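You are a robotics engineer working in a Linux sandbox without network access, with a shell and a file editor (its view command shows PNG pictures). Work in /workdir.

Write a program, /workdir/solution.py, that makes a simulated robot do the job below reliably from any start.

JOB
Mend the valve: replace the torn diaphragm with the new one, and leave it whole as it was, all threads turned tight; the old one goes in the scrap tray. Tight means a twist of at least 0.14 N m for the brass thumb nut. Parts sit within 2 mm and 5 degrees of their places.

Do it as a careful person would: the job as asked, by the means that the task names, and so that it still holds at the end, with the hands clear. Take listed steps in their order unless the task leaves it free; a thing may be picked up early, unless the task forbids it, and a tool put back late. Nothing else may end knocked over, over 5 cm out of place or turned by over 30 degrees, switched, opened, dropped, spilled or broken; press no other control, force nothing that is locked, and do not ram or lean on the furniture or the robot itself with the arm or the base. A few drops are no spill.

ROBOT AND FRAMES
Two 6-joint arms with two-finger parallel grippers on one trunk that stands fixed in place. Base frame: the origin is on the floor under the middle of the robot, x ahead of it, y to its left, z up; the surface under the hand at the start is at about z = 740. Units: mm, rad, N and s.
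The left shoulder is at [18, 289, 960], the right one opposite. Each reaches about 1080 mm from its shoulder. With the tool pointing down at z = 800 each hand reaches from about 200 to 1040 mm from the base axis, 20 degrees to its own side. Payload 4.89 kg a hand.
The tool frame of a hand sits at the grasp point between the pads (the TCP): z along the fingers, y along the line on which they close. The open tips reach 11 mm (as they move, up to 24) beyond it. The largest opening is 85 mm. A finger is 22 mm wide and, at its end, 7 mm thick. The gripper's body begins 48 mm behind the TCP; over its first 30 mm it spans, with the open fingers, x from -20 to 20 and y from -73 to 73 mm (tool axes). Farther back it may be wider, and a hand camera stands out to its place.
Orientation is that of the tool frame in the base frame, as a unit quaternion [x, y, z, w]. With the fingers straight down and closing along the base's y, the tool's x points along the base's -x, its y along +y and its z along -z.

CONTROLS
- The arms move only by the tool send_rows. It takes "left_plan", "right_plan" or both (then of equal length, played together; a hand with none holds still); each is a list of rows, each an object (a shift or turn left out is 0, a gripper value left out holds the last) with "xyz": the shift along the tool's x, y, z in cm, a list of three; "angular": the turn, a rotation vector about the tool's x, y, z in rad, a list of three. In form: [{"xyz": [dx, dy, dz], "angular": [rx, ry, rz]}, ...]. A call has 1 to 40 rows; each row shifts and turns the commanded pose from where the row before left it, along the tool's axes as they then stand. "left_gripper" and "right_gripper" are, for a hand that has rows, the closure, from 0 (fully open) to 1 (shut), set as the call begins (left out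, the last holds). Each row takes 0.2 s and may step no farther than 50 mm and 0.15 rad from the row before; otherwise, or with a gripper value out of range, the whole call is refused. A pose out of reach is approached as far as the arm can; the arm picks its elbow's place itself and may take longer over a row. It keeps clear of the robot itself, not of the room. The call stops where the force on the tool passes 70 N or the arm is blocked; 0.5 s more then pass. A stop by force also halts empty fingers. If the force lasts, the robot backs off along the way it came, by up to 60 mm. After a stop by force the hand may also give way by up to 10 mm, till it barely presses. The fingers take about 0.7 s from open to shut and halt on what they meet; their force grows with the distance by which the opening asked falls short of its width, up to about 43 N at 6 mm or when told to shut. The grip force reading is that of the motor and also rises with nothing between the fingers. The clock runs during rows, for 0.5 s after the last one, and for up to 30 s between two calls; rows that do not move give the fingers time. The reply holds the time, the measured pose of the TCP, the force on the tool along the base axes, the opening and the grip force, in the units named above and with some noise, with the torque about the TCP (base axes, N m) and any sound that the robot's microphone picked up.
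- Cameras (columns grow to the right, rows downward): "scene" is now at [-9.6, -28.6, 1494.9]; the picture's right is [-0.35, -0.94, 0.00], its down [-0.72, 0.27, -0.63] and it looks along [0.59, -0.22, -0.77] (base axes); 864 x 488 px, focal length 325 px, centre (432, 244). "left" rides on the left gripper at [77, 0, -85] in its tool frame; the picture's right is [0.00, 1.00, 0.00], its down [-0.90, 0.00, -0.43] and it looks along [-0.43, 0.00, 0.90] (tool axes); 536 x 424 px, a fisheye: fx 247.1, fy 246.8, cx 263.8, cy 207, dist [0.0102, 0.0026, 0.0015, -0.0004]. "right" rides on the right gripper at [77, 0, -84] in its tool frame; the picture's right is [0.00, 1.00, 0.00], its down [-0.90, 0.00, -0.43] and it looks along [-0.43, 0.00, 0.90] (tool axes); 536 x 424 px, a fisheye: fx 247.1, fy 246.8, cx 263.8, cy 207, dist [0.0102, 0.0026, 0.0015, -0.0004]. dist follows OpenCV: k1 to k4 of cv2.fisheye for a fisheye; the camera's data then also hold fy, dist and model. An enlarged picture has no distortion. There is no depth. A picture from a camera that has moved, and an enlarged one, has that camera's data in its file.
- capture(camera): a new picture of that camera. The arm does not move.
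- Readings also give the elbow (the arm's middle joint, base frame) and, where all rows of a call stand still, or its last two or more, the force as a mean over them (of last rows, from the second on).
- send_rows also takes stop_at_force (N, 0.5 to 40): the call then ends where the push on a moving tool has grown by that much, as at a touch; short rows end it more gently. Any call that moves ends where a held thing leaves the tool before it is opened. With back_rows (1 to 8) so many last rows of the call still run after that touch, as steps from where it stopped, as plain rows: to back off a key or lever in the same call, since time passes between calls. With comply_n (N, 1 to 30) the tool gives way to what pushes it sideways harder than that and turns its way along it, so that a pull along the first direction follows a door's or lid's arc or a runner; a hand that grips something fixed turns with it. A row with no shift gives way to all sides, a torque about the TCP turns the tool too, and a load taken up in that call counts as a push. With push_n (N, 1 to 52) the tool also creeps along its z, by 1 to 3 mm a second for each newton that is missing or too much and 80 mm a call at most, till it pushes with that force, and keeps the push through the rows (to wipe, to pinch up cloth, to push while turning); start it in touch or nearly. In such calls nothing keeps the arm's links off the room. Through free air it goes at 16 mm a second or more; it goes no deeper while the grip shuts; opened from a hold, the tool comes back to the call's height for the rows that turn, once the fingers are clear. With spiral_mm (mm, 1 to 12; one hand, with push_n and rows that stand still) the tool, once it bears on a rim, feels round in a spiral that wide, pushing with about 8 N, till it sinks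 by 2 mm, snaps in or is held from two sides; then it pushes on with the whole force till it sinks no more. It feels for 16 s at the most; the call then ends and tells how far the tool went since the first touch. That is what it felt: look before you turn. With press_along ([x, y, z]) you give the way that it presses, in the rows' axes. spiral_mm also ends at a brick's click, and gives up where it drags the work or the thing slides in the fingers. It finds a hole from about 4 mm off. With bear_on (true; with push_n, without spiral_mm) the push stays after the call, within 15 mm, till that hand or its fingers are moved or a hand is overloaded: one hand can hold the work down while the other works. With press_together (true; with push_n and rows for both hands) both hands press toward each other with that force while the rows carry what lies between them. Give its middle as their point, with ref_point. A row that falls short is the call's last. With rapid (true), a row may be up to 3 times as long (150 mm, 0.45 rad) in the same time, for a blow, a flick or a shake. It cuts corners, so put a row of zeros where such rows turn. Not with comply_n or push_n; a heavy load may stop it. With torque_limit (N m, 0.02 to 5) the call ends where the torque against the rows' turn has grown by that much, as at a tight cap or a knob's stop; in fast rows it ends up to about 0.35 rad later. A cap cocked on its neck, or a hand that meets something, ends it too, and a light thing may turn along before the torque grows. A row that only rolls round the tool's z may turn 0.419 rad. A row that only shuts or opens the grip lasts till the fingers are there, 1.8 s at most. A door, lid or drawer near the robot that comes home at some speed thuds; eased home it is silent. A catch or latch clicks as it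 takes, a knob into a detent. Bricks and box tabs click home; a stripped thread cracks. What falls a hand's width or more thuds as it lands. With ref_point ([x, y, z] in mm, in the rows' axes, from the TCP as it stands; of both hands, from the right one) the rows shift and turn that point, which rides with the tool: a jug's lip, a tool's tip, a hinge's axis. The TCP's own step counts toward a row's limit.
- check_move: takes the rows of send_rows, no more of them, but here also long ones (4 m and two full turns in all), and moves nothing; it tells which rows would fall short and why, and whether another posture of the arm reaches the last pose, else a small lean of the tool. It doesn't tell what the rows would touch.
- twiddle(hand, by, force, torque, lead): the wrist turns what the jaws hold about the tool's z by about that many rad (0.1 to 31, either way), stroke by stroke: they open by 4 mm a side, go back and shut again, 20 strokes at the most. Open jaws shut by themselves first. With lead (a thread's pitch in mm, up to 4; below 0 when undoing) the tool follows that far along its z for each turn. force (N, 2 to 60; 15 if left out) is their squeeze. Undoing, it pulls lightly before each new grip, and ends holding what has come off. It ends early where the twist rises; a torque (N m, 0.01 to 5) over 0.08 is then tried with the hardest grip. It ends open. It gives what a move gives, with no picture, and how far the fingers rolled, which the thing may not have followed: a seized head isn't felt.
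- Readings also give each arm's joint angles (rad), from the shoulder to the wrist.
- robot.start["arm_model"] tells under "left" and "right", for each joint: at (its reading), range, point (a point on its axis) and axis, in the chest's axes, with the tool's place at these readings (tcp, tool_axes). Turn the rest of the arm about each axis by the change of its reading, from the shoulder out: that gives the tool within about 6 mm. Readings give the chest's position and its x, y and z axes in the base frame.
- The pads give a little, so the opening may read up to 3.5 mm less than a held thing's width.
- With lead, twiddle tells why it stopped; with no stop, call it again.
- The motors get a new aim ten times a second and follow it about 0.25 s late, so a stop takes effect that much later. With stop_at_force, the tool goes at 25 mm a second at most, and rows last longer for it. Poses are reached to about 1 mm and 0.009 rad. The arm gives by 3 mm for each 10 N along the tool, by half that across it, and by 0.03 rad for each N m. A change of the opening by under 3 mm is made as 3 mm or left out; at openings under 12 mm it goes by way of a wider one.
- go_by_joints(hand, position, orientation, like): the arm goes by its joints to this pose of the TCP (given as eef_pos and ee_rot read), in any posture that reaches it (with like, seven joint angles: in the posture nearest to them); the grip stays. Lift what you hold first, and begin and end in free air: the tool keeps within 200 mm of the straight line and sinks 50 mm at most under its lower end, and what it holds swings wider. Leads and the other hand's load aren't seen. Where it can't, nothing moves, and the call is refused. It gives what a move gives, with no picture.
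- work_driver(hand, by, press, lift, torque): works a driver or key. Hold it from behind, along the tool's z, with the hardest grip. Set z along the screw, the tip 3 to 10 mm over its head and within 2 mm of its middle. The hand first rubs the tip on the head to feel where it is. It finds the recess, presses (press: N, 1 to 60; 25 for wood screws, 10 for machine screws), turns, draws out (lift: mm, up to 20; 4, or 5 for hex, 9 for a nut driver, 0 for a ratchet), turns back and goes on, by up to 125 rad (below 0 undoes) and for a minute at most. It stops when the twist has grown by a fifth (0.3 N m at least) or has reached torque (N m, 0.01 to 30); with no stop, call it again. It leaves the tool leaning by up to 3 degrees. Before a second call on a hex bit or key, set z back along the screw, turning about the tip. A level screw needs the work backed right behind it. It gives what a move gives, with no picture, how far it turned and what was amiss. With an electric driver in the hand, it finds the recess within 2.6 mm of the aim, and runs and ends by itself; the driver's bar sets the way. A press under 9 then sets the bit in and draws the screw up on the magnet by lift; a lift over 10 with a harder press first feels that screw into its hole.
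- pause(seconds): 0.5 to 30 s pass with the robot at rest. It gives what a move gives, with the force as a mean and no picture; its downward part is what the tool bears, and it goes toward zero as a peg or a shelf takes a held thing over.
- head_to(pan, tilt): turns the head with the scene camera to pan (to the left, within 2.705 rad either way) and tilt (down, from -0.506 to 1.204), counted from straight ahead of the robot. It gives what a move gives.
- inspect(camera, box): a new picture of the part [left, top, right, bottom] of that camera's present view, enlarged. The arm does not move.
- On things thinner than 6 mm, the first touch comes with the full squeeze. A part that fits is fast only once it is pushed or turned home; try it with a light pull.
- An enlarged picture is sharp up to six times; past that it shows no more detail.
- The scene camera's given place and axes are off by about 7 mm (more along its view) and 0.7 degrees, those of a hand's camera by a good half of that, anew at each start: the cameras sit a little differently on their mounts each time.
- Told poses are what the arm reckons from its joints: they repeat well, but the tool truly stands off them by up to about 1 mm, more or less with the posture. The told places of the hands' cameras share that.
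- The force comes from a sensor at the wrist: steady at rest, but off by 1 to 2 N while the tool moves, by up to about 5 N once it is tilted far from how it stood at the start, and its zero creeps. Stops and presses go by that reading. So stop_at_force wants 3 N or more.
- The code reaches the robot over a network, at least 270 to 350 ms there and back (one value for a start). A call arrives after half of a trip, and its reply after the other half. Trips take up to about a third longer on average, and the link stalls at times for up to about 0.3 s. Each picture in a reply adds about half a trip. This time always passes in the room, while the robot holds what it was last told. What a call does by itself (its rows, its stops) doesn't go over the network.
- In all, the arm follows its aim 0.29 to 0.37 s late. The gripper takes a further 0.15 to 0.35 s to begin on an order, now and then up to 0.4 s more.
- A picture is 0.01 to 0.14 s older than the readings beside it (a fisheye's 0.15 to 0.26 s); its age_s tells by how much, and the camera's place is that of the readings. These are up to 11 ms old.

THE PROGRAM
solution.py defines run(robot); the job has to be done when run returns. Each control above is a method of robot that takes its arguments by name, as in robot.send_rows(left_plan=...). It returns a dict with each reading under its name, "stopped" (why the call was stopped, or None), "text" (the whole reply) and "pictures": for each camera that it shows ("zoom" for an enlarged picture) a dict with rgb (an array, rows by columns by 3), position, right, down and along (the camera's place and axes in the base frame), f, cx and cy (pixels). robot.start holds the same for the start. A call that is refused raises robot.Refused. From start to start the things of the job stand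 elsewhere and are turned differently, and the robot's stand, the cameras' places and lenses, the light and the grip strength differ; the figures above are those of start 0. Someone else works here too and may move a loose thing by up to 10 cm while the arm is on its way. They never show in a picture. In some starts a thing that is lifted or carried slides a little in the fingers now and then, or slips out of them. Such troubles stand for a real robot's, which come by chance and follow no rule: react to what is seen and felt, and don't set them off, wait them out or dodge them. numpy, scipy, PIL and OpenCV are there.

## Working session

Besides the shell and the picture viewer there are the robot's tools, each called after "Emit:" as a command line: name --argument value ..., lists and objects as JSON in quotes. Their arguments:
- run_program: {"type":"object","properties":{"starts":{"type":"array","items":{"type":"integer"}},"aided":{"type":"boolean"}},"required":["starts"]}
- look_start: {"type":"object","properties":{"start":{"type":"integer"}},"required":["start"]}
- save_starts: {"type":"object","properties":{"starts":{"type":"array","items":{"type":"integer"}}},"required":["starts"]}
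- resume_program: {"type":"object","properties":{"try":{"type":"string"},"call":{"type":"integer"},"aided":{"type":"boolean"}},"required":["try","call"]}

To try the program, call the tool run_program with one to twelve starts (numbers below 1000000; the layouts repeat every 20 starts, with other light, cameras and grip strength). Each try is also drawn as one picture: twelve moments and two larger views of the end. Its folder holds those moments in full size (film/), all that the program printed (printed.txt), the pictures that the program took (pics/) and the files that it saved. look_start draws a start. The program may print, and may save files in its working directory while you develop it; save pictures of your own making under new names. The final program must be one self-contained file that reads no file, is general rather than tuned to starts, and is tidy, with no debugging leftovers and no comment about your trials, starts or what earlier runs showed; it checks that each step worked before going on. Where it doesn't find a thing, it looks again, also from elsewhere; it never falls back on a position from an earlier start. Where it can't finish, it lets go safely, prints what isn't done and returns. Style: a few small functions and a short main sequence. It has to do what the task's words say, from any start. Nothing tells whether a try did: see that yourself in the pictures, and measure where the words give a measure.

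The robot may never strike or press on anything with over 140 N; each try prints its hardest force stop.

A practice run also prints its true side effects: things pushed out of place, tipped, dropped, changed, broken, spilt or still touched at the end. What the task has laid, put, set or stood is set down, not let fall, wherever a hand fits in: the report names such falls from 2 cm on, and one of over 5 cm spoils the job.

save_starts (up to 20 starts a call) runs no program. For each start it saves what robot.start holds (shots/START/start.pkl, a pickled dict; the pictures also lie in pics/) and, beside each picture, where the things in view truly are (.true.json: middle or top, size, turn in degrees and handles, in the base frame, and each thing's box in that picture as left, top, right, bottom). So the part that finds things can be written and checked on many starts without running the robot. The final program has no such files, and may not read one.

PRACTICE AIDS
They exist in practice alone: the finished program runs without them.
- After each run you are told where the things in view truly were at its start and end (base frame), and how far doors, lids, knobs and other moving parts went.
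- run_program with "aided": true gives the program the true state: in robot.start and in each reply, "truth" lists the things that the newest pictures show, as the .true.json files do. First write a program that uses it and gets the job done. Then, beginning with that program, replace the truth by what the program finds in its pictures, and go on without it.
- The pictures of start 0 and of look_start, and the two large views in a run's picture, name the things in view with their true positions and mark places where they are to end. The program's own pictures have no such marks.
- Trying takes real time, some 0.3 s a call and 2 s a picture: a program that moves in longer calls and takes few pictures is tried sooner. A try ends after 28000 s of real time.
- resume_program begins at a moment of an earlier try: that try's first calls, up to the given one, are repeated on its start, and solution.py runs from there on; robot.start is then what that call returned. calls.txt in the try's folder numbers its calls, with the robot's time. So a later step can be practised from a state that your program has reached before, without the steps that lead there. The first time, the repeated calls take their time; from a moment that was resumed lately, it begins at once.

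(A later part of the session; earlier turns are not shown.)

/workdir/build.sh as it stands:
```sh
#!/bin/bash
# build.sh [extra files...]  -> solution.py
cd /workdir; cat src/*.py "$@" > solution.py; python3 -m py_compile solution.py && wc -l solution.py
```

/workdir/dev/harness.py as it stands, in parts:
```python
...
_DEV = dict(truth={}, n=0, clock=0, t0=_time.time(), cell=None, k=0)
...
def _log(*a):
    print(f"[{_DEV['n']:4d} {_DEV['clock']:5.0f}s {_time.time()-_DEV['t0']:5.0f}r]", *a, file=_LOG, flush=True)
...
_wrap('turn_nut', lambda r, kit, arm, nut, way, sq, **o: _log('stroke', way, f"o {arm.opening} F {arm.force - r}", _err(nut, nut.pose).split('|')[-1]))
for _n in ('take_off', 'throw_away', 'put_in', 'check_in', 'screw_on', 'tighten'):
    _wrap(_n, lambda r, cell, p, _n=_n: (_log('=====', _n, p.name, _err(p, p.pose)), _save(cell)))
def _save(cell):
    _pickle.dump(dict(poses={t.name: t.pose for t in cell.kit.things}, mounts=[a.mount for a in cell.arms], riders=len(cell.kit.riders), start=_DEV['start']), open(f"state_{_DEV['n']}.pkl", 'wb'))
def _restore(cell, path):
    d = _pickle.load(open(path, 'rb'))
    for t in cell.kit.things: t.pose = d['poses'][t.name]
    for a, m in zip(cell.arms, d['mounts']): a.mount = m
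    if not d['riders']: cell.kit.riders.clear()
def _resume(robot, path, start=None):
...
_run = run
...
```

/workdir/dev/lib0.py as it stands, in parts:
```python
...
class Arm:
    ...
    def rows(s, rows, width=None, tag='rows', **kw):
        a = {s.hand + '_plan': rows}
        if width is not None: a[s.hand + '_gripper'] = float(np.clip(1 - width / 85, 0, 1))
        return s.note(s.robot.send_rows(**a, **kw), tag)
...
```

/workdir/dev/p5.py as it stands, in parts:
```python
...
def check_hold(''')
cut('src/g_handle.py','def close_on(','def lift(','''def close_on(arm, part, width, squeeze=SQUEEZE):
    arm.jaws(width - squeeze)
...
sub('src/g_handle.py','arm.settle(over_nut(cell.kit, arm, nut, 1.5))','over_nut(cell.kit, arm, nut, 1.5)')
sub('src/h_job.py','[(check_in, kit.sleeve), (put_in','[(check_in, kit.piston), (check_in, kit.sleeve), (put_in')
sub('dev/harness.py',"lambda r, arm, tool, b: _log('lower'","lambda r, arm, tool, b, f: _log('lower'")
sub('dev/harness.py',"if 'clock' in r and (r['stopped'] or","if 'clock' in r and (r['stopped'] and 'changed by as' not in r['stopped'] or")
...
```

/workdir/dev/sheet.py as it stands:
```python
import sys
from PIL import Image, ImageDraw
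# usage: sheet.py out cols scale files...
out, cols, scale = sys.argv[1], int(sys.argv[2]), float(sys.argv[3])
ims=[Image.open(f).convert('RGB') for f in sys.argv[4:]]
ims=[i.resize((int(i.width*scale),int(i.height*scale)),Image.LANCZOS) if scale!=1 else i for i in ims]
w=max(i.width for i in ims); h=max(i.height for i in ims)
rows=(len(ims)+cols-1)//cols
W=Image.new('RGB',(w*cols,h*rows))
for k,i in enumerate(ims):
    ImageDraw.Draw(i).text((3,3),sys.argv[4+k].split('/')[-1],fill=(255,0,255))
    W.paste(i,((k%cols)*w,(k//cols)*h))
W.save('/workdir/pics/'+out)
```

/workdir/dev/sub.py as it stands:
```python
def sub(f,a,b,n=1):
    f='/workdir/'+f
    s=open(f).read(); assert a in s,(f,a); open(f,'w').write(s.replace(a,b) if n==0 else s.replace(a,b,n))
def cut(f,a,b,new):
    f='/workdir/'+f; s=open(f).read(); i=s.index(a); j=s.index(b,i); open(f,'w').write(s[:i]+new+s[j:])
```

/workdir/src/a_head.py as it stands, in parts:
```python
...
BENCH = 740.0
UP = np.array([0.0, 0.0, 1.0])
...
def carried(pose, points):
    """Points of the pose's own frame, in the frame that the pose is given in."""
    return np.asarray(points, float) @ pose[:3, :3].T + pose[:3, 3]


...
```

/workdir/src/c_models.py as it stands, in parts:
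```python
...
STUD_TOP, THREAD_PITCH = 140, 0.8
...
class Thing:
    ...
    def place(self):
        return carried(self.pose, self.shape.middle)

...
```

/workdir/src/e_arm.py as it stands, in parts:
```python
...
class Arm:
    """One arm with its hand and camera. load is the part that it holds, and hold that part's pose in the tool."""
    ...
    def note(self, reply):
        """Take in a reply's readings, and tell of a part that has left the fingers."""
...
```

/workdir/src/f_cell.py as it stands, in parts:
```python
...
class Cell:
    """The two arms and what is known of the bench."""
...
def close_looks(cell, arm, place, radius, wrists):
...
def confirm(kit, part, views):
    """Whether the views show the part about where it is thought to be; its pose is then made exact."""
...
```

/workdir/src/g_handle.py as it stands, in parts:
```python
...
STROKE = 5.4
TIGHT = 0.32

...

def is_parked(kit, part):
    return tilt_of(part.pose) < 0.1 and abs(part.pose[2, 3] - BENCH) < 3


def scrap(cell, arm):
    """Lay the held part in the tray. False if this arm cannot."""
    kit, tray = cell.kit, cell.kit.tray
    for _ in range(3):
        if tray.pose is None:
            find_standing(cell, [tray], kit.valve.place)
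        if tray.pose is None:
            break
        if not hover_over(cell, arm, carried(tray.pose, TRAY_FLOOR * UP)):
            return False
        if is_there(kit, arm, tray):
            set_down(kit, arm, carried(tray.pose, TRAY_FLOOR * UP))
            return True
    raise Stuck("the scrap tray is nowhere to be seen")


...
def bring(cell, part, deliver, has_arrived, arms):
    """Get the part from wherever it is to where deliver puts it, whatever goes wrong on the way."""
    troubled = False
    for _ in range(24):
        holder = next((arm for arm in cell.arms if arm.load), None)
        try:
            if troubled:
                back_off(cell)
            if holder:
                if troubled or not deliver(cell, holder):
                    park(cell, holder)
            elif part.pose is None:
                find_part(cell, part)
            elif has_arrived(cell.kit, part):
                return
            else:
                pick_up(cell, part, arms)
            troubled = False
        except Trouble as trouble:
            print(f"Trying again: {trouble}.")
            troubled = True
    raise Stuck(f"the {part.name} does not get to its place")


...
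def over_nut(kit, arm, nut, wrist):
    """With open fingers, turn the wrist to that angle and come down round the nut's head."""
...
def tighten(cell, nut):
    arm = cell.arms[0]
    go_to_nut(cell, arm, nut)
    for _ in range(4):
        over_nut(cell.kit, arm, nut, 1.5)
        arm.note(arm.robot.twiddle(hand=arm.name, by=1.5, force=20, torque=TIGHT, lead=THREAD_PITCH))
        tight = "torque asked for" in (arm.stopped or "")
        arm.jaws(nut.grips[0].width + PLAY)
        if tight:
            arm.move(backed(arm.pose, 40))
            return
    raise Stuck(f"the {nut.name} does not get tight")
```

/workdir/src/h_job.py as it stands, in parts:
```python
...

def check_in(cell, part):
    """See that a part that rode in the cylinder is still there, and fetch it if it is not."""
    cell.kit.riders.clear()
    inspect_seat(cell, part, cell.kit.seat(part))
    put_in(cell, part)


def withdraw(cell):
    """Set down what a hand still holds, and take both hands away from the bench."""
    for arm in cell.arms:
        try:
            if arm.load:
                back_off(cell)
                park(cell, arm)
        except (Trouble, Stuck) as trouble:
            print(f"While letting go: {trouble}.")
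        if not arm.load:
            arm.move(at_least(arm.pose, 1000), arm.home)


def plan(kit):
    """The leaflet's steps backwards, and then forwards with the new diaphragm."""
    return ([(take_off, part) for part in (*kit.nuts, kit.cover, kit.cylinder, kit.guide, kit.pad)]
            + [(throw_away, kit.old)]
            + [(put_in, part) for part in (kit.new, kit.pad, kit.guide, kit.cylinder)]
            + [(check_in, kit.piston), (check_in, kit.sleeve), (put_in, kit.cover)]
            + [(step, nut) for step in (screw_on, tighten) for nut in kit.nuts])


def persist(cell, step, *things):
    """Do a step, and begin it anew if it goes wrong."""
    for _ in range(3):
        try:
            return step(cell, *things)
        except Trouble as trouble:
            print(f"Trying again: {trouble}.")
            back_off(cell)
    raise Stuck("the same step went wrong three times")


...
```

```bash
cd /workdir && grep -E "probe|=====|PRINT|Error|call" runs/026_start7/log.txt | sed 's/np.float64//g' | cut -c1-900
```

```text
[  14  1146s  1062r] probe front thumb nut 1 [(0.1, 65.0), (0.1, 64.0), (0.12, 64.0), (0.04, 64.0), (-0.01, 64.0), (-0.06, 64.0)]
[  21  1169s  1103r]    call twiddle left [700.9 -31.5 899. ] F [-0.1, 0.3, 0.0] o 33.6 the twist at the wrist rose to the torque asked for 
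[  23  1171s  1105r] ===== tighten front thumb nut at [700.88 -31.41 879.29] tilt 1.7 yaw -2.5 | err [-0.12 -0.41  0.29] tilt 0 yaw 49.0
[  41  1200s  1178r] probe front thumb nut 1 [(0.36, 48.0), (0.35, 46.0), (0.36, 44.0), (0.3, 43.0), (0.36, 43.0), (0.26, 42.0), (0.32, 42.0), (0.23, 41.0), (0.2, 41.0), (0.11, 41.0), (0.26, 40.0), (0.21, 40.0)]
[  48  1224s  1212r]    call twiddle left [739.  -69.  899.6] F [0.2, -0.3, 0.2] o 32.4 the twist at the wrist rose to the torque asked for 
[  50  1226s  1213r] ===== tighten back thumb nut at [739.01 -69.36 879.57] tilt 0.9 yaw -4.5 | err [ 0.01 -0.36  0.57] tilt 0 yaw 8.0
[  80  1273s  1337r] probe back thumb nut -1 [(0.02, 8.0), (0.11, 8.0), (0.06, 8.0), (0.13, 8.0), (0.05, 8.0), (-0.11, 8.0), (-0.18, 9.0), (-0.19, 10.0), (-0.15, 12.0), (-0.17, 14.0), (-0.16, 16.0), (-0.14, 18.0), (-0.1, 20.0), (-0.16, 22.0), (-0.08, 24.0), (-0.11, 26.0), (-0.06, 28.0), (-0.09, 30.0), (-0.09, 32.0), (-0.1, 34.0), (-0.06, 36.0), (-0.04, 38.0), (-0.06, 41.0), (-0.04, 43.0)]
[  87  1298s  1377r]    call twiddle left [739.  -68.8 899. ] F [0.0, 0.6, 0.0] o 31.6 the twist at the wrist rose to the torque asked for 
[  89  1300s  1379r] ===== tighten back thumb nut at [739.01 -69.36 879.57] tilt 0.9 yaw -4.5 | err [ 0.01 -0.36  0.57] tilt 0 yaw -2.0
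[ 145  1388s  1648r] probe back thumb nut 1 [(0.21, -3.0), (0.39, -4.0), (0.38, -6.0), (0.44, -7.0), (0.33, -7.0), (0.23, -8.0), (0.3, -8.0), (0.23, -9.0), (0.22, -9.0), (0.25, -10.0), (0.22, -10.0), (0.15, -10.0), (0.15, -10.0), (0.16, -11.0), (0.09, -11.0), (0.09, -11.0), (0.06, -11.0), (0.01, -11.0), (-0.02, -11.0), (-0.05, -11.0), (-0.09, -11.0), (-0.05, -11.0), (-0.12, -11.0), (-0.13, -10.0), (0.03, -10.0), (0.17, -11.0), (0.24, -11.0), (0.28, -11.0), (0.32, -12.0), (0.28, -13.0), (0.26, -13.0), (0.2, -14.0), (0.28, -14.0), (0.24, -15.0), (0.24, -15.0), (0.26, -15.0), (0.26, -16.0), (0.18, -16.0), (0.16, -16.0), (0.15, -16.0), (0.13, -16.0), (0.13, -16.0), (0.08, -16.0), (0.08, -16.0), (-0.01, -16.0), (-0.02, -16.0), (-0.07, -16.0), (-0.06, -16.0), (-0.07, -16.0), (0.0, -16.0)]
```

```bash
cd /workdir/dev && python3 - <<'E'
from sub import *
g='src/g_handle.py'; h='src/h_job.py'
cut(g,'def is_parked(','def scrap(','''def is_off_valve(kit, part):
    return part.place[2] < BENCH + 45


''')
sub(g,'is_parked','is_off_valve',0); sub(h,'is_parked','is_off_valve',0)
sub(g,'''    for _ in range(4):
        over_nut(cell.kit, arm, nut, 1.5)
        arm.note(arm.robot.twiddle(hand=arm.name, by=1.5, force=20, torque=TIGHT, lead=THREAD_PITCH))''','''    for torque in TORQUES:
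        over_nut(cell.kit, arm, nut, 1.5)
        arm.note(arm.robot.twiddle(hand=arm.name, by=1.5, force=20, torque=torque, lead=THREAD_PITCH))''')
sub(g,'TIGHT = 0.32','TORQUES = (0.3, 0.3, 0.25, 0.21)  # for a nut, in N m; the lesser ones in case the fingers slip on it')
sub(g,'for _ in range(24):','for _ in range(30):')
cut(h,'def check_in(','def withdraw','''def look_into(cell, cylinder):
    """See what still rides in the cylinder; what does not will be searched for."""
    kit = cell.kit
    views = close_looks(cell, cell.arms[0], carried(cylinder.pose, 30 * UP), 22, (0.9, -0.9))
    kit.riders = [part for part in kit.riders if confirm(kit, part, views)]


''')
cut(h,'    return ([(take_off, part)','def persist','''    return ([(take_off, part) for part in (*kit.nuts, kit.cover, kit.cylinder)]
            + [(look_into, kit.cylinder)]
            + [(take_off, part) for part in (kit.sleeve, kit.piston, kit.guide, kit.pad)]
            + [(throw_away, kit.old)]
            + [(put_in, part) for part in (kit.new, kit.pad, kit.guide, kit.cylinder)]
            + [(look_into, kit.cylinder)]
            + [(put_in, part) for part in (kit.piston, kit.sleeve, kit.cover)]
            + [(step, nut) for step in (screw_on, tighten) for nut in kit.nuts])


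''')
sub(h,'''    kit.riders = [part for part in kit.riders if confirm(kit, part, views)]
''','''    for part in list(kit.riders):
        if not confirm(kit, part, views):
            kit.riders.remove(part)
''')
sub('dev/harness.py',"'check_in', ","'look_into', ")
sub('dev/harness.py',"riders=len(cell.kit.riders)","riders=[t.name for t in cell.kit.riders]")
sub('dev/harness.py',"    if not d['riders']: cell.kit.riders.clear()","    cell.kit.riders = [t for t in cell.kit.riders if d['riders'] and (d['riders'] == 2 or t.name in d['riders'])]")
E
cd /workdir; cat > dev/s_drop.py <<'E'
_rng = None
def _scenario(robot):
    global _rng
    _rng = np.random.default_rng(int(abs(sum(robot.start['left_eef_pos']) * 10)) + _DEV.get('salt', 0))
    send = Arm.send
    def dropping(self, rows, opening=None, **o):
        moving = sum(np.abs(r.get('xyz', [0])).sum() for r in rows)
        if self.load and len(rows) >= 4 and moving > 2 and 'push_n' not in o and _rng.random() < _DEV.get('p', 0.045):
            k = int(_rng.integers(1, len(rows) - 1)); part = self.load
            send(self, rows[:k], **o)
            _log('INJECT drop', part.name, carried(self.pose @ self.hold, part.shape.middle) - _DEV['cell'].kit.valve.pose[:3, 3])
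            send(self, rows[k:k + 2], min(85, self.width + 8)); send(self, [{}], self.width - 7)
        send(self, rows, opening, **o)
    Arm.send = dropping
    init = Cell.__init__
    def keep(self, robot): init(self, robot); _DEV['cell'] = self
    Cell.__init__ = keep
    _run(robot)
E
./build.sh dev/harness.py dev/s_drop.py
```

```text
1520 solution.py
```

Emit:
run_program --starts '[100,101,102,105,106,108,111,112,113,114]' --aided true

```text
start 100: the program ran to its end; ended at 297 s after 117 calls; force stops 0; side effects: none; picture: runs/027_start100/film.png
truly, at the start (base frame, mm): new diaphragm middle [648.0, 33.0, 747.0], turned 39.0 degrees; guide plate middle [570.0, -50.0, 816.0], turned -90.0 degrees; air cylinder middle [570.0, -56.0, 837.0], turned -90.0 degrees; valve cover middle [570.0, -50.0, 862.0], turned -90.0 degrees; brass thumb nut middle [551.0, -31.0, 879.0], turned -90.0 degrees; brass thumb nut middle [589.0, -69.0, 879.0], turned -90.0 degrees; scrap top [620.0, -350.0, 744.0], turned -90.0 degrees; scrap tray middle [620.0, -350.0, 757.0], turned -90.0 degrees; leaflet middle [826.0, -26.0, 873.0], turned -98.0 degrees
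truly, at the end (base frame, mm): new diaphragm middle [648.0, 33.0, 747.0], turned 39.0 degrees; guide plate middle [570.0, -50.0, 816.0], turned -90.0 degrees; air cylinder middle [570.0, -56.0, 837.0], turned -90.0 degrees; valve cover middle [570.0, -50.0, 862.0], turned -90.0 degrees; brass thumb nut middle [551.0, -31.0, 879.0], turned -90.0 degrees; brass thumb nut middle [589.0, -69.0, 879.0], turned -90.0 degrees; scrap top [620.0, -350.0, 744.0], turned -90.0 degrees
Trying again: the scrap tray is nowhere to be seen.
Trying again: the valve is nowhere to be seen.
Trying again: the valve is nowhere to be seen.
Stopped: the same step went wrong three times.
Not done: take off the front thumb nut.
Not done: take off the back thumb nut.
Not done: take off the cover.
Not done: take off the air cylinder.
Not done: look into the air cylinder.
Not done: take off the stroke sleeve.
Not done: take off the piston.
Not done: take off the guide plate.
Not done: take off the thrust pad.
Not done: throw away the torn diaphragm.
Not done: put in the new diaphragm.
Not done: put in the thrust pad.
Not done: put in the guide plate.
Not done: put in the air cylinder.
Not done: look into the air cylinder.
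Not done: put in the piston.
Not done: put in the stroke sleeve.
Not done: put in the cover.
Not done: screw on the front thumb nut.
Not done: screw on the back thumb nut.
Not done: tighten the front thumb nut.
Not done: tighten the back thumb nut.

start 101: the program ran to its end; ended at 1210 s after 534 calls; force stops 0; side effects: none; picture: runs/027_start101/film.png
truly, at the start (base frame, mm): new diaphragm middle [673.0, 139.0, 747.0], turned 79.0 degrees; guide plate middle [770.0, 50.0, 816.0], turned -90.0 degrees; air cylinder middle [770.0, 44.0, 837.0], turned -90.0 degrees; valve cover middle [770.0, 50.0, 862.0], turned -90.0 degrees; brass thumb nut middle [751.0, 69.0, 879.0], turned -90.0 degrees; brass thumb nut middle [789.0, 31.0, 879.0], turned -90.0 degrees; scrap top [820.0, -250.0, 744.0], turned -90.0 degrees
truly, at the end (base frame, mm): new diaphragm middle [673.0, 139.0, 747.0], turned 79.0 degrees; brass thrust pad middle [770.0, 49.0, 817.0], turned -98.0 degrees; guide plate middle [710.0, -130.0, 746.0], turned -90.0 degrees; air cylinder middle [570.0, 85.0, 755.0], turned -90.0 degrees; valve piston middle [570.0, 91.0, 761.0], turned -90.0 degrees; stroke sleeve middle [570.0, 91.0, 768.0], turned -90.0 degrees; valve cover middle [610.0, -31.0, 750.0], turned -90.0 degrees; brass thumb nut middle [651.0, 50.0, 747.0], turned -82.0 degrees; brass thumb nut middle [691.0, -50.0, 747.0], turned -124.0 degrees; torn diaphragm middle [770.0, 50.0, 814.0], turned -92.0 degrees; scrap top [820.0, -250.0, 744.0], turned -90.0 degrees; next batch carton middle [1090.0, 650.0, 782.0], turned -97.0 degrees
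Trying again: the cover slipped out of the fingers.
Trying again: the thrust pad slipped out of the fingers.
Stopped: the thrust pad is nowhere to be seen.
Not done: take off the thrust pad.
Not done: throw away the torn diaphragm.
Not done: put in the new diaphragm.
Not done: put in the thrust pad.
Not done: put in the guide plate.
Not done: put in the air cylinder.
Not done: look into the air cylinder.
Not done: put in the piston.
Not done: put in the stroke sleeve.
Not done: put in the cover.
Not done: screw on the front thumb nut.
Not done: screw on the back thumb nut.
Not done: tighten the front thumb nut.
Not done: tighten the back thumb nut.

start 102: the program ran to its end; ended at 3231 s after 1011 calls; force stops 0; side effects: none; picture: runs/027_start102/film.png
truly, at the start (base frame, mm): new diaphragm middle [530.0, 147.0, 747.0], turned 53.0 degrees; guide plate middle [620.0, -50.0, 816.0], turned -90.0 degrees; air cylinder middle [620.0, -56.0, 837.0], turned -90.0 degrees; valve cover middle [620.0, -50.0, 862.0], turned -90.0 degrees; brass thumb nut middle [601.0, -31.0, 879.0], turned -90.0 degrees; brass thumb nut middle [639.0, -69.0, 879.0], turned -90.0 degrees; scrap top [670.0, -350.0, 744.0], turned -90.0 degrees; scrap tray middle [670.0, -350.0, 757.0], turned -90.0 degrees; leaflet middle [909.0, 29.0, 873.0], turned -93.0 degrees
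truly, at the end (base frame, mm): new diaphragm middle [530.0, 147.0, 747.0], turned 53.0 degrees; brass thrust pad middle [620.0, -50.0, 817.0], turned -90.0 degrees; guide plate middle [620.0, -50.0, 816.0], turned -90.0 degrees; air cylinder middle [540.0, -235.0, 755.0], turned -90.0 degrees; valve piston middle [540.0, -229.0, 761.0], turned -90.0 degrees; stroke sleeve middle [540.0, -229.0, 768.0], turned -90.0 degrees; valve cover middle [499.0, 49.0, 750.0], turned -90.0 degrees; brass thumb nut middle [500.0, -50.0, 747.0], turned -121.0 degrees; brass thumb nut middle [521.0, -130.0, 747.0], turned -78.0 degrees; scrap top [670.0, -350.0, 744.0], turned -90.0 degrees
Trying again: the guide plate is not where it was.
Trying again: the guide plate is not where it was.
Trying again: the guide plate is not where it was.
Trying again: the guide plate is not where it was.
Trying again: the guide plate is not where it was.
Trying again: the guide plate is not where it was.
Trying again: the guide plate is not where it was.
Stopped: the guide plate is nowhere to be seen.
Not done: take off the guide plate.
Not done: take off the thrust pad.
Not done: throw away the torn diaphragm.
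Not done: put in the new diaphragm.
Not done: put in the thrust pad.
Not done: put in the guide plate.
Not done: put in the air cylinder.
Not done: look into the air cylinder.
Not done: put in the piston.
Not done: put in the stroke sleeve.
Not done: put in the cover.
Not done: screw on the front thumb nut.
Not done: screw on the back thumb nut.
Not done: tighten the front thumb nut.
Not done: tighten the back thumb nut.

start 105: the program ran to its end; ended at 192 s after 77 calls; force stops 0; side effects: none; picture: runs/027_start105/film.png
truly, at the start (base frame, mm): new diaphragm middle [672.0, 147.0, 747.0], turned -167.0 degrees; guide plate middle [670.0, 0.0, 816.0], turned -90.0 degrees; air cylinder middle [670.0, -6.0, 837.0], turned -90.0 degrees; valve cover middle [670.0, 0.0, 862.0], turned -90.0 degrees; brass thumb nut middle [651.0, 19.0, 879.0], turned -90.0 degrees; brass thumb nut middle [689.0, -19.0, 879.0], turned -90.0 degrees; scrap top [720.0, -300.0, 744.0], turned -90.0 degrees; scrap tray middle [720.0, -300.0, 757.0], turned -90.0 degrees; leaflet middle [926.0, 58.0, 873.0], turned -90.0 degrees
truly, at the end (base frame, mm): new diaphragm middle [672.0, 147.0, 747.0], turned -167.0 degrees; guide plate middle [670.0, 0.0, 816.0], turned -90.0 degrees; air cylinder middle [670.0, -6.0, 837.0], turned -90.0 degrees; valve cover middle [670.0, 0.0, 862.0], turned -90.0 degrees; brass thumb nut middle [651.0, 19.0, 879.0], turned -90.0 degrees; brass thumb nut middle [689.0, -19.0, 879.0], turned -90.0 degrees; scrap top [720.0, -300.0, 744.0], turned -90.0 degrees
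Trying again: the right camera could not be set up on the valve.
Trying again: the right camera could not be set up on the valve.
Trying again: the right camera could not be set up on the valve.
Stopped: the same step went wrong three times.
Not done: take off the front thumb nut.
Not done: take off the back thumb nut.
Not done: take off the cover.
Not done: take off the air cylinder.
Not done: look into the air cylinder.
Not done: take off the stroke sleeve.
Not done: take off the piston.
Not done: take off the guide plate.
Not done: take off the thrust pad.
Not done: throw away the torn diaphragm.
Not done: put in the new diaphragm.
Not done: put in the thrust pad.
Not done: put in the guide plate.
Not done: put in the air cylinder.
Not done: look into the air cylinder.
Not done: put in the piston.
Not done: put in the stroke sleeve.
Not done: put in the cover.
Not done: screw on the front thumb nut.
Not done: screw on the back thumb nut.
Not done: tighten the front thumb nut.
Not done: tighten the back thumb nut.

start 106: the program ran to its end; ended at 1129 s after 581 calls; force stops 0; side effects: none; picture: runs/027_start106/film.png
truly, at the start (base frame, mm): new diaphragm middle [561.0, 129.0, 747.0], turned -44.0 degrees; guide plate middle [670.0, 100.0, 816.0], turned -90.0 degrees; air cylinder middle [670.0, 94.0, 837.0], turned -90.0 degrees; valve cover middle [670.0, 100.0, 862.0], turned -90.0 degrees; brass thumb nut middle [651.0, 119.0, 879.0], turned -90.0 degrees; brass thumb nut middle [689.0, 81.0, 879.0], turned -90.0 degrees; scrap top [720.0, -200.0, 744.0], turned -90.0 degrees; scrap tray middle [720.0, -200.0, 757.0], turned -90.0 degrees
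truly, at the end (base frame, mm): new diaphragm middle [561.0, 129.0, 747.0], turned -45.0 degrees; brass thrust pad middle [530.0, -1.0, 747.0], turned -90.0 degrees; guide plate middle [610.0, -80.0, 746.0], turned -90.0 degrees; air cylinder middle [470.0, 94.0, 755.0], turned -90.0 degrees; valve piston middle [471.0, 100.0, 761.0], turned -90.0 degrees; stroke sleeve middle [471.0, 99.0, 768.0], turned -90.0 degrees; valve cover middle [610.0, 240.0, 750.0], turned -90.0 degrees; brass thumb nut middle [550.0, 59.0, 747.0], turned -107.0 degrees; brass thumb nut middle [590.0, 0.0, 747.0], turned -67.0 degrees; torn diaphragm middle [529.0, 199.0, 747.0], turned -91.0 degrees; scrap top [720.0, -200.0, 744.0], turned -90.0 degrees
Trying again: the torn diaphragm slipped out of the fingers.
Trying again: the torn diaphragm does not come to rest where it should.
Trying again: the torn diaphragm slipped out of the fingers.
Stopped: the torn diaphragm does not get to its place.
Not done: throw away the torn diaphragm.
Not done: put in the new diaphragm.
Not done: put in the thrust pad.
Not done: put in the guide plate.
Not done: put in the air cylinder.
Not done: look into the air cylinder.
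Not done: put in the piston.
Not done: put in the stroke sleeve.
Not done: put in the cover.
Not done: screw on the front thumb nut.
Not done: screw on the back thumb nut.
Not done: tighten the front thumb nut.
Not done: tighten the back thumb nut.

start 108: the program ran to its end; ended at 1677 s after 728 calls; force stops 1, the hardest at 83 N; side effects: none; picture: runs/027_start108/film.png
truly, at the start (base frame, mm): new diaphragm middle [697.0, 62.0, 747.0], turned 66.0 degrees; guide plate middle [770.0, 150.0, 816.0], turned -90.0 degrees; air cylinder middle [770.0, 144.0, 837.0], turned -90.0 degrees; valve cover middle [770.0, 150.0, 862.0], turned -90.0 degrees; brass thumb nut middle [751.0, 169.0, 879.0], turned -90.0 degrees; brass thumb nut middle [789.0, 131.0, 879.0], turned -90.0 degrees; scrap top [820.0, -150.0, 744.0], turned -90.0 degrees
truly, at the end (base frame, mm): guide plate middle [770.0, 150.0, 816.0], turned -90.0 degrees; air cylinder middle [770.0, 145.0, 837.0], turned -90.0 degrees; valve cover middle [770.0, 150.0, 862.0], turned -90.0 degrees; brass thumb nut middle [751.0, 169.0, 879.0], turned 4.0 degrees; brass thumb nut middle [789.0, 131.0, 879.0], turned -4.0 degrees; torn diaphragm middle [821.0, -149.0, 751.0], turned -90.0 degrees; scrap top [822.0, -150.0, 744.0], turned -90.0 degrees
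Trying again: the front thumb nut slipped out of the fingers.
Trying again: the left arm met something.
Trying again: the cover slipped out of the fingers.
The valve is mended.

start 111: the program ran to its end; ended at 295 s after 117 calls; force stops 0; side effects: none; picture: runs/027_start111/film.png
truly, at the start (base frame, mm): new diaphragm middle [654.0, 279.0, 747.0], turned 37.0 degrees; guide plate middle [670.0, 150.0, 816.0], turned -90.0 degrees; air cylinder middle [670.0, 144.0, 837.0], turned -90.0 degrees; valve cover middle [670.0, 150.0, 862.0], turned -90.0 degrees; brass thumb nut middle [651.0, 169.0, 879.0], turned -90.0 degrees; brass thumb nut middle [689.0, 131.0, 879.0], turned -90.0 degrees; scrap top [720.0, -150.0, 744.0], turned -90.0 degrees; scrap tray middle [720.0, -150.0, 757.0], turned -90.0 degrees
truly, at the end (base frame, mm): new diaphragm middle [654.0, 279.0, 747.0], turned 37.0 degrees; guide plate middle [670.0, 150.0, 816.0], turned -90.0 degrees; air cylinder middle [670.0, 144.0, 837.0], turned -90.0 degrees; valve cover middle [670.0, 150.0, 862.0], turned -90.0 degrees; brass thumb nut middle [651.0, 169.0, 879.0], turned -90.0 degrees; brass thumb nut middle [689.0, 131.0, 879.0], turned -90.0 degrees; scrap top [720.0, -150.0, 744.0], turned -90.0 degrees
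Trying again: the scrap tray is nowhere to be seen.
Trying again: the valve is nowhere to be seen.
Trying again: the valve is nowhere to be seen.
Stopped: the same step went wrong three times.
Not done: take off the front thumb nut.
Not done: take off the back thumb nut.
Not done: take off the cover.
Not done: take off the air cylinder.
Not done: look into the air cylinder.
Not done: take off the stroke sleeve.
Not done: take off the piston.
Not done: take off the guide plate.
Not done: take off the thrust pad.
Not done: throw away the torn diaphragm.
Not done: put in the new diaphragm.
Not done: put in the thrust pad.
Not done: put in the guide plate.
Not done: put in the air cylinder.
Not done: look into the air cylinder.
Not done: put in the piston.
Not done: put in the stroke sleeve.
Not done: put in the cover.
Not done: screw on the front thumb nut.
Not done: screw on the back thumb nut.
Not done: tighten the front thumb nut.
Not done: tighten the back thumb nut.

start 112: the program ran to its end; ended at 1078 s after 565 calls; force stops 0; side effects: none; picture: runs/027_start112/film.png
truly, at the start (base frame, mm): new diaphragm middle [609.0, 278.0, 747.0], turned 38.0 degrees; guide plate middle [670.0, 150.0, 816.0], turned -90.0 degrees; air cylinder middle [670.0, 144.0, 837.0], turned -90.0 degrees; valve cover middle [670.0, 150.0, 862.0], turned -90.0 degrees; brass thumb nut middle [651.0, 169.0, 879.0], turned -90.0 degrees; brass thumb nut middle [689.0, 131.0, 879.0], turned -90.0 degrees; scrap top [720.0, -150.0, 744.0], turned -90.0 degrees; scrap tray middle [720.0, -150.0, 757.0], turned -90.0 degrees
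truly, at the end (base frame, mm): new diaphragm middle [609.0, 278.0, 747.0], turned 38.0 degrees; brass thrust pad middle [529.0, 10.0, 747.0], turned -91.0 degrees; guide plate middle [611.0, -30.0, 746.0], turned -90.0 degrees; air cylinder middle [491.0, 85.0, 755.0], turned -90.0 degrees; valve piston middle [491.0, 90.0, 761.0], turned -90.0 degrees; stroke sleeve middle [491.0, 90.0, 768.0], turned -90.0 degrees; valve cover middle [530.0, 230.0, 750.0], turned -90.0 degrees; brass thumb nut middle [550.0, 150.0, 747.0], turned -127.0 degrees; brass thumb nut middle [590.0, 50.0, 747.0], turned -82.0 degrees; torn diaphragm middle [451.0, 171.0, 747.0], turned -91.0 degrees; scrap top [720.0, -150.0, 744.0], turned -90.0 degrees
Trying again: the torn diaphragm slipped out of the fingers.
Trying again: the torn diaphragm does not come to rest where it should.
Stopped: the torn diaphragm does not get to its place.
Not done: throw away the torn diaphragm.
Not done: put in the new diaphragm.
Not done: put in the thrust pad.
Not done: put in the guide plate.
Not done: put in the air cylinder.
Not done: look into the air cylinder.
Not done: put in the piston.
Not done: put in the stroke sleeve.
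Not done: put in the cover.
Not done: screw on the front thumb nut.
Not done: screw on the back thumb nut.
Not done: tighten the front thumb nut.
Not done: tighten the back thumb nut.

start 113: the program ran to its end; ended at 1029 s after 566 calls; force stops 0; side effects: none; picture: runs/027_start113/film.png
truly, at the start (base frame, mm): new diaphragm middle [731.0, -85.0, 747.0], turned 53.0 degrees; guide plate middle [720.0, 50.0, 816.0], turned -90.0 degrees; air cylinder middle [720.0, 44.0, 837.0], turned -90.0 degrees; valve cover middle [720.0, 50.0, 862.0], turned -90.0 degrees; brass thumb nut middle [701.0, 69.0, 879.0], turned -90.0 degrees; brass thumb nut middle [739.0, 31.0, 879.0], turned -90.0 degrees; scrap top [770.0, -250.0, 744.0], turned -90.0 degrees; scrap tray middle [770.0, -250.0, 757.0], turned -90.0 degrees
truly, at the end (base frame, mm): new diaphragm middle [731.0, -85.0, 747.0], turned 53.0 degrees; brass thrust pad middle [539.0, -51.0, 747.0], turned -90.0 degrees; guide plate middle [560.0, 130.0, 746.0], turned -90.0 degrees; air cylinder middle [621.0, -76.0, 755.0], turned -90.0 degrees; valve piston middle [621.0, -70.0, 761.0], turned -90.0 degrees; stroke sleeve middle [621.0, -70.0, 768.0], turned -90.0 degrees; valve cover middle [659.0, 189.0, 750.0], turned -91.0 degrees; brass thumb nut middle [601.0, 49.0, 747.0], turned -66.0 degrees; brass thumb nut middle [531.0, 26.0, 750.0], turned -108.0 degrees; torn diaphragm middle [660.0, -152.0, 747.0], turned -90.0 degrees; scrap top [770.0, -250.0, 744.0], turned -90.0 degrees
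Trying again: the back thumb nut slipped out of the fingers.
Trying again: the torn diaphragm does not come to rest where it should.
Trying again: the torn diaphragm does not come to rest where it should.
Stopped: the torn diaphragm does not get to its place.
Not done: throw away the torn diaphragm.
Not done: put in the new diaphragm.
Not done: put in the thrust pad.
Not done: put in the guide plate.
Not done: put in the air cylinder.
Not done: look into the air cylinder.
Not done: put in the piston.
Not done: put in the stroke sleeve.
Not done: put in the cover.
Not done: screw on the front thumb nut.
Not done: screw on the back thumb nut.
Not done: tighten the front thumb nut.
Not done: tighten the back thumb nut.

start 114: the program ran to its end; ended at 1841 s after 817 calls; force stops 0; side effects: none; picture: runs/027_start114/film.png
truly, at the start (base frame, mm): new diaphragm middle [566.0, 192.0, 747.0], turned -17.0 degrees; guide plate middle [670.0, 50.0, 816.0], turned -90.0 degrees; air cylinder middle [670.0, 44.0, 837.0], turned -90.0 degrees; valve cover middle [670.0, 50.0, 862.0], turned -90.0 degrees; brass thumb nut middle [651.0, 69.0, 879.0], turned -90.0 degrees; brass thumb nut middle [689.0, 31.0, 879.0], turned -90.0 degrees; scrap top [720.0, -250.0, 744.0], turned -90.0 degrees; scrap tray middle [720.0, -250.0, 757.0], turned -90.0 degrees
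truly, at the end (base frame, mm): guide plate middle [670.0, 50.0, 816.0], turned -91.0 degrees; air cylinder middle [670.0, 44.0, 837.0], turned -92.0 degrees; valve piston middle [667.0, 51.0, 853.0], turned -144.0 degrees; stroke sleeve middle [660.0, 55.0, 861.0], turned -159.0 degrees; valve cover middle [609.0, -106.0, 768.0], turned -160.0 degrees; brass thumb nut middle [380.0, -106.0, 747.0], turned -150.0 degrees; brass thumb nut middle [550.0, 37.0, 749.0], turned -65.0 degrees; torn diaphragm middle [720.0, -251.0, 751.0], turned -90.0 degrees; scrap top [720.0, -250.0, 744.0], turned -90.0 degrees
Trying again: the front thumb nut slipped out of the fingers.
Trying again: the cover slipped out of the fingers.
Trying again: the guide plate slipped out of the fingers.
Trying again: the air cylinder slipped out of the fingers.
Trying again: the air cylinder slipped out of the fingers.
Stopped: the piston is nowhere to be seen.
Not done: put in the piston.
Not done: put in the stroke sleeve.
Not done: put in the cover.
Not done: screw on the front thumb nut.
Not done: screw on the back thumb nut.
Not done: tighten the front thumb nut.
Not done: tighten the back thumb nut.
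```

```bash
cd /workdir; for s in 100 111 105; do echo "--- $s"; cut -c1-170 runs/027_start$s/log.txt | grep -v "Not done" | head -14; done
```

```text
--- 100
[   7    11s    29r] standing valve [657.38 114.31 750.  ] None agree [0.31 0.19] ov2
[   7    11s    48r] standing valve [592.29 -26.35 750.  ] at [570.64 -54.12 813.5 ] tilt 0.0 yaw -0.1 | err [  0.64  -4.12 -48.5 ] tilt 0 yaw -90.0 agree [0.5  0.54] ov4
[  28    61s    90r] calibrate right [568.96 -50.7  741.1 ] 0.43 [ 2.03 -2.19  1.96] agree [0.82 0.78] ov9
[  49   100s   129r] calibrate left [570.25 -50.21 740.57] 0.13 [ 3.26 -0.07 -5.36] agree [0.8  0.79] ov14
[  55   111s   141r] standing leaflet [772.92  86.71 883.  ] at [807.05 -21.02 872.75] tilt 60.0 yaw -8.5 | err [-18.95   4.98  -0.25] tilt 0 yaw -98.0 agree [0.68 0.67] 
[  55   111s   143r] standing scrap tray [ 641.81 -320.92  750.  ] None agree [0.59 0.25] ov18
[  55   111s   145r] standing piston rest [657.33 113.5  750.  ] at [659.89 120.99 746.  ] tilt 0.0 yaw 0.0 agree [0.9  0.99] ov20
[  58   122s   157r] standing scrap tray [ 638.15 -322.13  750.  ] None agree [0.64 0.29] ov23
[  58   122s   160r] standing scrap tray [ 617.97 -407.17  750.  ] None agree [0.64 0.29] ov26
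[  61   138s   178r] standing scrap tray [ 630.83 -327.97  750.  ] None agree [0.62 0.36] ov30
[  61   138s   191r] standing scrap tray [ 615.4 -414.7  750. ] None agree [0.58 0.38] ov34
[  64   153s   206r] standing scrap tray [ 631.09 -330.88  750.  ] None agree [0.52 0.3 ] ov39
[  64   153s   210r] standing scrap tray [ 616.23 -416.28  750.  ] None agree [0.49 0.32] ov44
[  67   168s   225r] standing scrap tray [ 631.74 -337.79  750.  ] None agree [0.5  0.33] ov50
--- 111
[   7    12s    30r] standing valve [752.83 321.18 750.  ] None agree [0.21 0.25] ov2
[   7    12s    56r] standing valve [667.52 150.56 750.  ] at [664.14 152.28 813.5 ] tilt 0.0 yaw -5.9 | err [ -5.86   2.28 -48.5 ] tilt 0 yaw -90.0 agree [0.59 0.6 ] ov4
[  28    63s   101r] calibrate right [671.42 149.17 739.54] -0.01 [-2.68  0.59  5.92] agree [0.9 0.9] ov9
[  49   103s   140r] calibrate left [669.57 150.18 739.1 ] 0.32 [1.2  3.84 2.26] agree [0.87 0.75] ov14
[  55   114s   150r] standing leaflet [831.06 126.98 883.  ] at [908.96 104.24 872.75] tilt 60.0 yaw -4.5 | err [-19.04   4.24  -0.25] tilt 0 yaw -95.0 agree [0.55 0.55] 
[  55   114s   153r] standing scrap tray [ 724.37 -144.36  750.  ] None agree [0.76 0.4 ] ov18
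[  55   114s   156r] standing piston rest [756.23 314.15 750.  ] at [758.66 321.1  746.  ] tilt 0.0 yaw 0.3 agree [0.98 0.98] ov20
[  58   126s   168r] standing scrap tray [ 725.89 -148.    750.  ] None agree [0.8  0.35] ov23
[  58   126s   176r] standing scrap tray [ 754.31 -228.38  750.  ] None agree [0.53 0.41] ov26
[  61   141s   201r] standing scrap tray [ 722.3  -156.06  750.  ] None agree [0.69 0.42] ov30
[  64   152s   217r] standing scrap tray [ 724.49 -156.33  750.  ] None agree [0.64 0.35] ov35
[  67   163s   236r] standing scrap tray [ 724.43 -146.95  750.  ] None agree [0.6  0.34] ov41
[  67   163s   242r] standing scrap tray [ 751.75 -227.64  750.  ] None agree [0.42 0.36] ov47
[  70   179s   259r] standing scrap tray [ 725.64 -140.69  750.  ] None agree [0.57 0.33] ov54
--- 105
[   7    11s    33r] standing valve [760.92 171.57 750.  ] at [814.95 146.1  813.5 ] tilt 0.0 yaw -22.4 | err [144.95 146.1  -48.5 ] tilt 0 yaw -90.0 agree [0.29 0.52] ov
[  24    52s    68r] calibrate raised the right camera could not be set up on the valve
[  24    52s    68r] PRINT Trying again: the right camera could not be set up on the valve.
[  32    74s    92r] standing valve [761.19 171.99 750.  ] at [814.93 146.67 813.5 ] tilt 0.0 yaw -20.6 | err [144.93 146.67 -48.5 ] tilt 0 yaw -90.0 agree [0.28 0.52] ov
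[  49   116s   130r] calibrate raised the right camera could not be set up on the valve
[  49   116s   130r] PRINT Trying again: the right camera could not be set up on the valve.
[  57   138s   164r] standing valve [761.09 171.65 750.  ] at [814.5 147.  813.5] tilt 0.0 yaw -20.3 | err [144.5 147.  -48.5] tilt 0 yaw -90.0 agree [0.27 0.52] ov6
[  74   180s   198r] calibrate raised the right camera could not be set up on the valve
[  74   180s   198r] PRINT Trying again: the right camera could not be set up on the valve.
[  75   185s   200r] PRINT Stopped: the same step went wrong three times.
[  77   191s   204r] end
```

```bash
cd /workdir && echo "--- 113"; awk '/grasp torn/{f=1} f' runs/027_start113/log.txt | cut -c1-180 | head -12; echo "--- 108";  grep -B6 -A3 "met something" runs/027_start108/log.txt | cut -c1-200 | head -14; echo "--- 102"; awk '/grasp guide/{f=1} f' runs/027_start102/log.txt | cut -c1-180 | head -8;  echo "--- 101"; awk '/INJECT drop thrust/{f=1} f' runs/027_start101/log.txt | cut -c1-180 | head -8
```

```text
--- 113
[ 283   599s   679r] grasp torn diaphragm right [720.14  48.38 836.63] [-15.   0.   0.] 12
[ 288   612s   690r] confirm torn diaphragm 1 at [718.47  49.74 814.43] tilt 0.0 yaw -0.9 | err [-1.53  0.74  0.43] tilt 0 yaw -90.0 True agree [0.9  0.99] ov47
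[ 290   619s   695r] take torn diaphragm [-0.69 -0.   22.97] lean 0.1 o 11.6
[ 296   629s   709r] hold torn diaphragm [-1.    0.   23.59] lean 1.3  err [-0.59  0.55 -1.11] tilt 2 yaw -90.0 True agree [0.92 0.47] ov48
[ 298   637s   717r] lower torn diaphragm -0.23 xy [-0.61 -0.1 ] F [-0.5  0.8  0.2]
[ 303   641s   723r] confirm torn diaphragm 1 at [ 659.42 -152.28  746.85] tilt 0.0 yaw -1.2 | err [-0.58  0.72 -0.15] tilt 0 yaw -91.0 True agree [0.94 0.99] ov49
[ 303   641s   723r] grasp torn diaphragm right [ 659.42 -152.28  769.05] [15.  0.  0.] 12
[ 307   646s   728r] confirm torn diaphragm 1 at [ 659.38 -152.15  746.85] tilt 0.0 yaw -0.4 | err [-0.62  0.85 -0.15] tilt 0 yaw -91.0 True agree [0.93 1.  ] ov50
[ 309   653s   732r] take torn diaphragm [ 0.07  0.   21.65] lean 0.2 o 11.6
[ 314   659s   743r] confirm scrap tray 1 at [ 768.93 -250.06  757.5 ] tilt 0.0 yaw -179.6 | err [-1.07 -0.06  0.5 ] tilt 0 yaw -90.0 True agree [0.96 0.94] ov51
[ 316   659s   746r] hold torn diaphragm [ 0.06  0.   22.01] lean 0.8  err [-1.07  0.13 -0.01] tilt 1 yaw -91.0 True agree [0.89 0.56] ov52
[ 316   659s   746r] PRINT Trying again: the torn diaphragm does not come to rest where it should.
--- 108
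[ 305   669s   706r] hold guide plate [ 0.43 -0.   16.19] lean -0.1  err [ 0.74 -0.56  0.15] tilt 1 yaw -89.0 True agree [0.91 0.77] ov50
[ 307   677s   713r] lower guide plate 0.30 xy [ 0.78 -0.24] F [ 0.7 -0.8  1.2]
[ 312   681s   720r] confirm guide plate 1 at [551.54 131.17 746.  ] tilt 0.0 yaw 1.0 | err [0.54 0.17 0.  ] tilt 0 yaw -89.0 True agree [0.86 0.93] ov51
[ 312   681s   720r] ===== take_off guide plate at [551.54 131.17 746.  ] tilt 0.0 yaw 1.0 | err [0.54 0.17 0.  ] tilt 0 yaw -89.0
[ 312   681s   720r] grasp thrust pad left [770.61 150.73 836.33] [-15.   0.   0.] 26
[ 313   686s   723r]    call send_rows left [733.3 146.9 879.2] F [-4.2, -0.4, 2.3] o 37.8 stopped in row 7 (left hand): the force on the tool passed its limit a 
[ 313   686s   723r] PRINT Trying again: the left arm met something.
[ 314   689s   725r] grasp thrust pad left [770.61 150.73 836.33] [-15.   0.   0.] 26
[ 318   692s   730r] confirm thrust pad 1 at [770.21 150.75 816.68] tilt 0.0 yaw -1.8 | err [ 0.21  0.75 -0.32] tilt 0 yaw -90.0 True agree [0.92 1.  ] ov52
[ 320   698s   734r] take thrust pad [ 0.66 -0.   19.22] lean 0.1 o 25.4
--- 102
[ 259   574s   638r] grasp guide plate left [621.06 -51.01 833.99] [-0.13  0.    0.  ] 56
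[ 263   586s   648r] confirm guide plate 1 at [621.2  -51.4  817.26] tilt 0.0 yaw -0.4 | err [ 1.2  -1.4   1.26] tilt 0 yaw -90.0 False agree [0.85 0.04] ov48
[ 263   586s   648r] PRINT Trying again: the guide plate is not where it was.
[ 276   611s   693r] recognise guide plate [621.06 -51.01 817.26] None agree [0.9  0.18] ov51
[ 294   668s   763r] recognise guide plate [503.58  51.   768.05] None agree [0.57 0.2 ] ov54
[ 306   714s   820r] recognise guide plate [592.66 -84.31 764.41] None agree [0.33 0.37] ov57
[ 318   759s   877r] recognise guide plate [602.56 -80.32 808.36] None agree [0.31 0.53] ov60
[ 333   808s   938r] recognise guide plate [635.08 -40.84 819.76] at [621.07 -51.02 817.69] tilt 179.7 yaw 25.7 | err [ 1.07 -1.02  1.69] tilt 0 yaw -90.0 agree [0.9  0.29] ov63
--- 101
```

```bash
cd /workdir && python3 dev/sheet.py a.png 4 0.7 runs/027_start102/ov_048* runs/027_start102/ov_049* runs/027_start105/ov_002* runs/027_start100/ov_017* $(ls runs/027_start114/ov_*rec_piston* | head -3) $(ls runs/027_start114/ov_*conf_piston* | tail -1); grep -E "INJECT|left the tool" runs/027_start1*/log.txt | cut -c14-150; awk '/INJECT drop air/{f=1} f' runs/027_start114/log.txt | grep -E "piston|sleeve|recog" | cut -c1-200 | head -14
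```

```text
t101/log.txt:[ 202   454s   529r]    call send_rows left [770.8  50.  911. ] F [0.1, 0.0, -0.3] o 48.8 stopped in row 8 (left hand): the 
t101/log.txt:[ 293   650s   749r]    call send_rows left [770.7  49.4 902. ] F [0.3, 0.2, -0.3] o 19.1 stopped in row 14 (left hand): the
t106/log.txt:[ 367   744s   874r] INJECT drop torn diaphragm [-98.94  13.04  35.96]
t106/log.txt:[ 518  1006s  1148r] INJECT drop torn diaphragm [-141.13  100.55   19.06]
t108/log.txt:[ 162   372s   410r] INJECT drop front thumb nut [-120.02   -0.67  120.1 ]
t108/log.txt:[ 469  1000s  1063r] INJECT drop cover [-160.38   79.39  115.57]
t112/log.txt:[ 421   829s   928r]    call send_rows right [450.8 171.  814.3] F [0.1, 0.0, 0.0] o 4.8 stopped in row 2 (right hand): the 
t113/log.txt:[ 178   403s   494r] INJECT drop back thumb nut [  4.77 -29.93 151.71]
t114/log.txt:[ 126   290s   374r] INJECT drop front thumb nut [-86.76   6.44 143.  ]
t114/log.txt:[ 214   488s   579r] INJECT drop cover [ -59.57 -140.14   94.35]
t114/log.txt:[ 282   658s   773r] INJECT drop guide plate [-71.56  24.25 150.99]
t114/log.txt:[ 482  1063s  1216r] INJECT drop air cylinder [-159.18  -79.69   76.31]
t114/log.txt:[ 511  1140s  1312r] INJECT drop air cylinder [-71.79 -34.3  161.66]
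[ 503  1101s  1281r] recognise air cylinder [497.3   -9.75 757.21] at [509.16 -31.51 755.04] tilt 0.3 yaw 0.6 | err [0.16 1.49 0.04] tilt 0 yaw -90.0 agree [0.84 0.82] ov80
[ 532  1179s  1368r] recognise air cylinder [586.59  43.74 757.7 ] at [587.83  20.22 754.85] tilt 0.3 yaw 1.1 | err [-0.17  1.22 -0.15] tilt 0 yaw -89.0 agree [0.81 0.8 ] ov84
[ 565  1263s  1460r] confirm piston 2 at [672.01  46.34 844.34] tilt 2.9 yaw 0.5 | err [ 1.01 -7.66 -5.66] tilt 35 yaw -120.0 False agree [0.46 0.4 ] ov90
[ 565  1263s  1460r] confirm stroke sleeve 2 at [671.93  54.9  853.66] tilt 2.7 yaw -0.7 | err [-0.07 -5.1  -6.34] tilt 36 yaw -134.0 False agree [0.37 0.54] ov92
[ 577  1287s  1481r] recognise piston [670.5   51.48 845.21] None agree [0.68 0.45] ov95
[ 595  1325s  1516r] recognise piston [671.16  66.   866.64] None agree [0.55 0.35] ov98
[ 607  1354s  1541r] recognise piston [609.57 -92.93 805.32] None agree [0.12 0.36] ov101
[ 619  1383s  1565r] recognise piston [706.82  63.15 814.5 ] None agree [0.3  0.32] ov104
[ 634  1416s  1596r] recognise piston [637.06  90.44 759.62] None agree [0.27 0.33] ov107
[ 646  1444s  1624r] recognise piston [633.29   2.83 755.6 ] None agree [0.16 0.1 ] ov110
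[ 658  1472s  1649r] recognise piston [ 590.09 -108.43  794.77] None agree [0.2  0.39] ov113
[ 674  1508s  1682r] recognise piston [711.91  91.56 767.62] None agree [0.3  0.34] ov116
[ 686  1536s  1710r] recognise piston [722.78  51.44 757.79] None agree [0.24 0.4 ] ov119
[ 698  1564s  1736r] recognise piston [718.37  16.78 759.99] None agree [0.18 0.52] ov122
```

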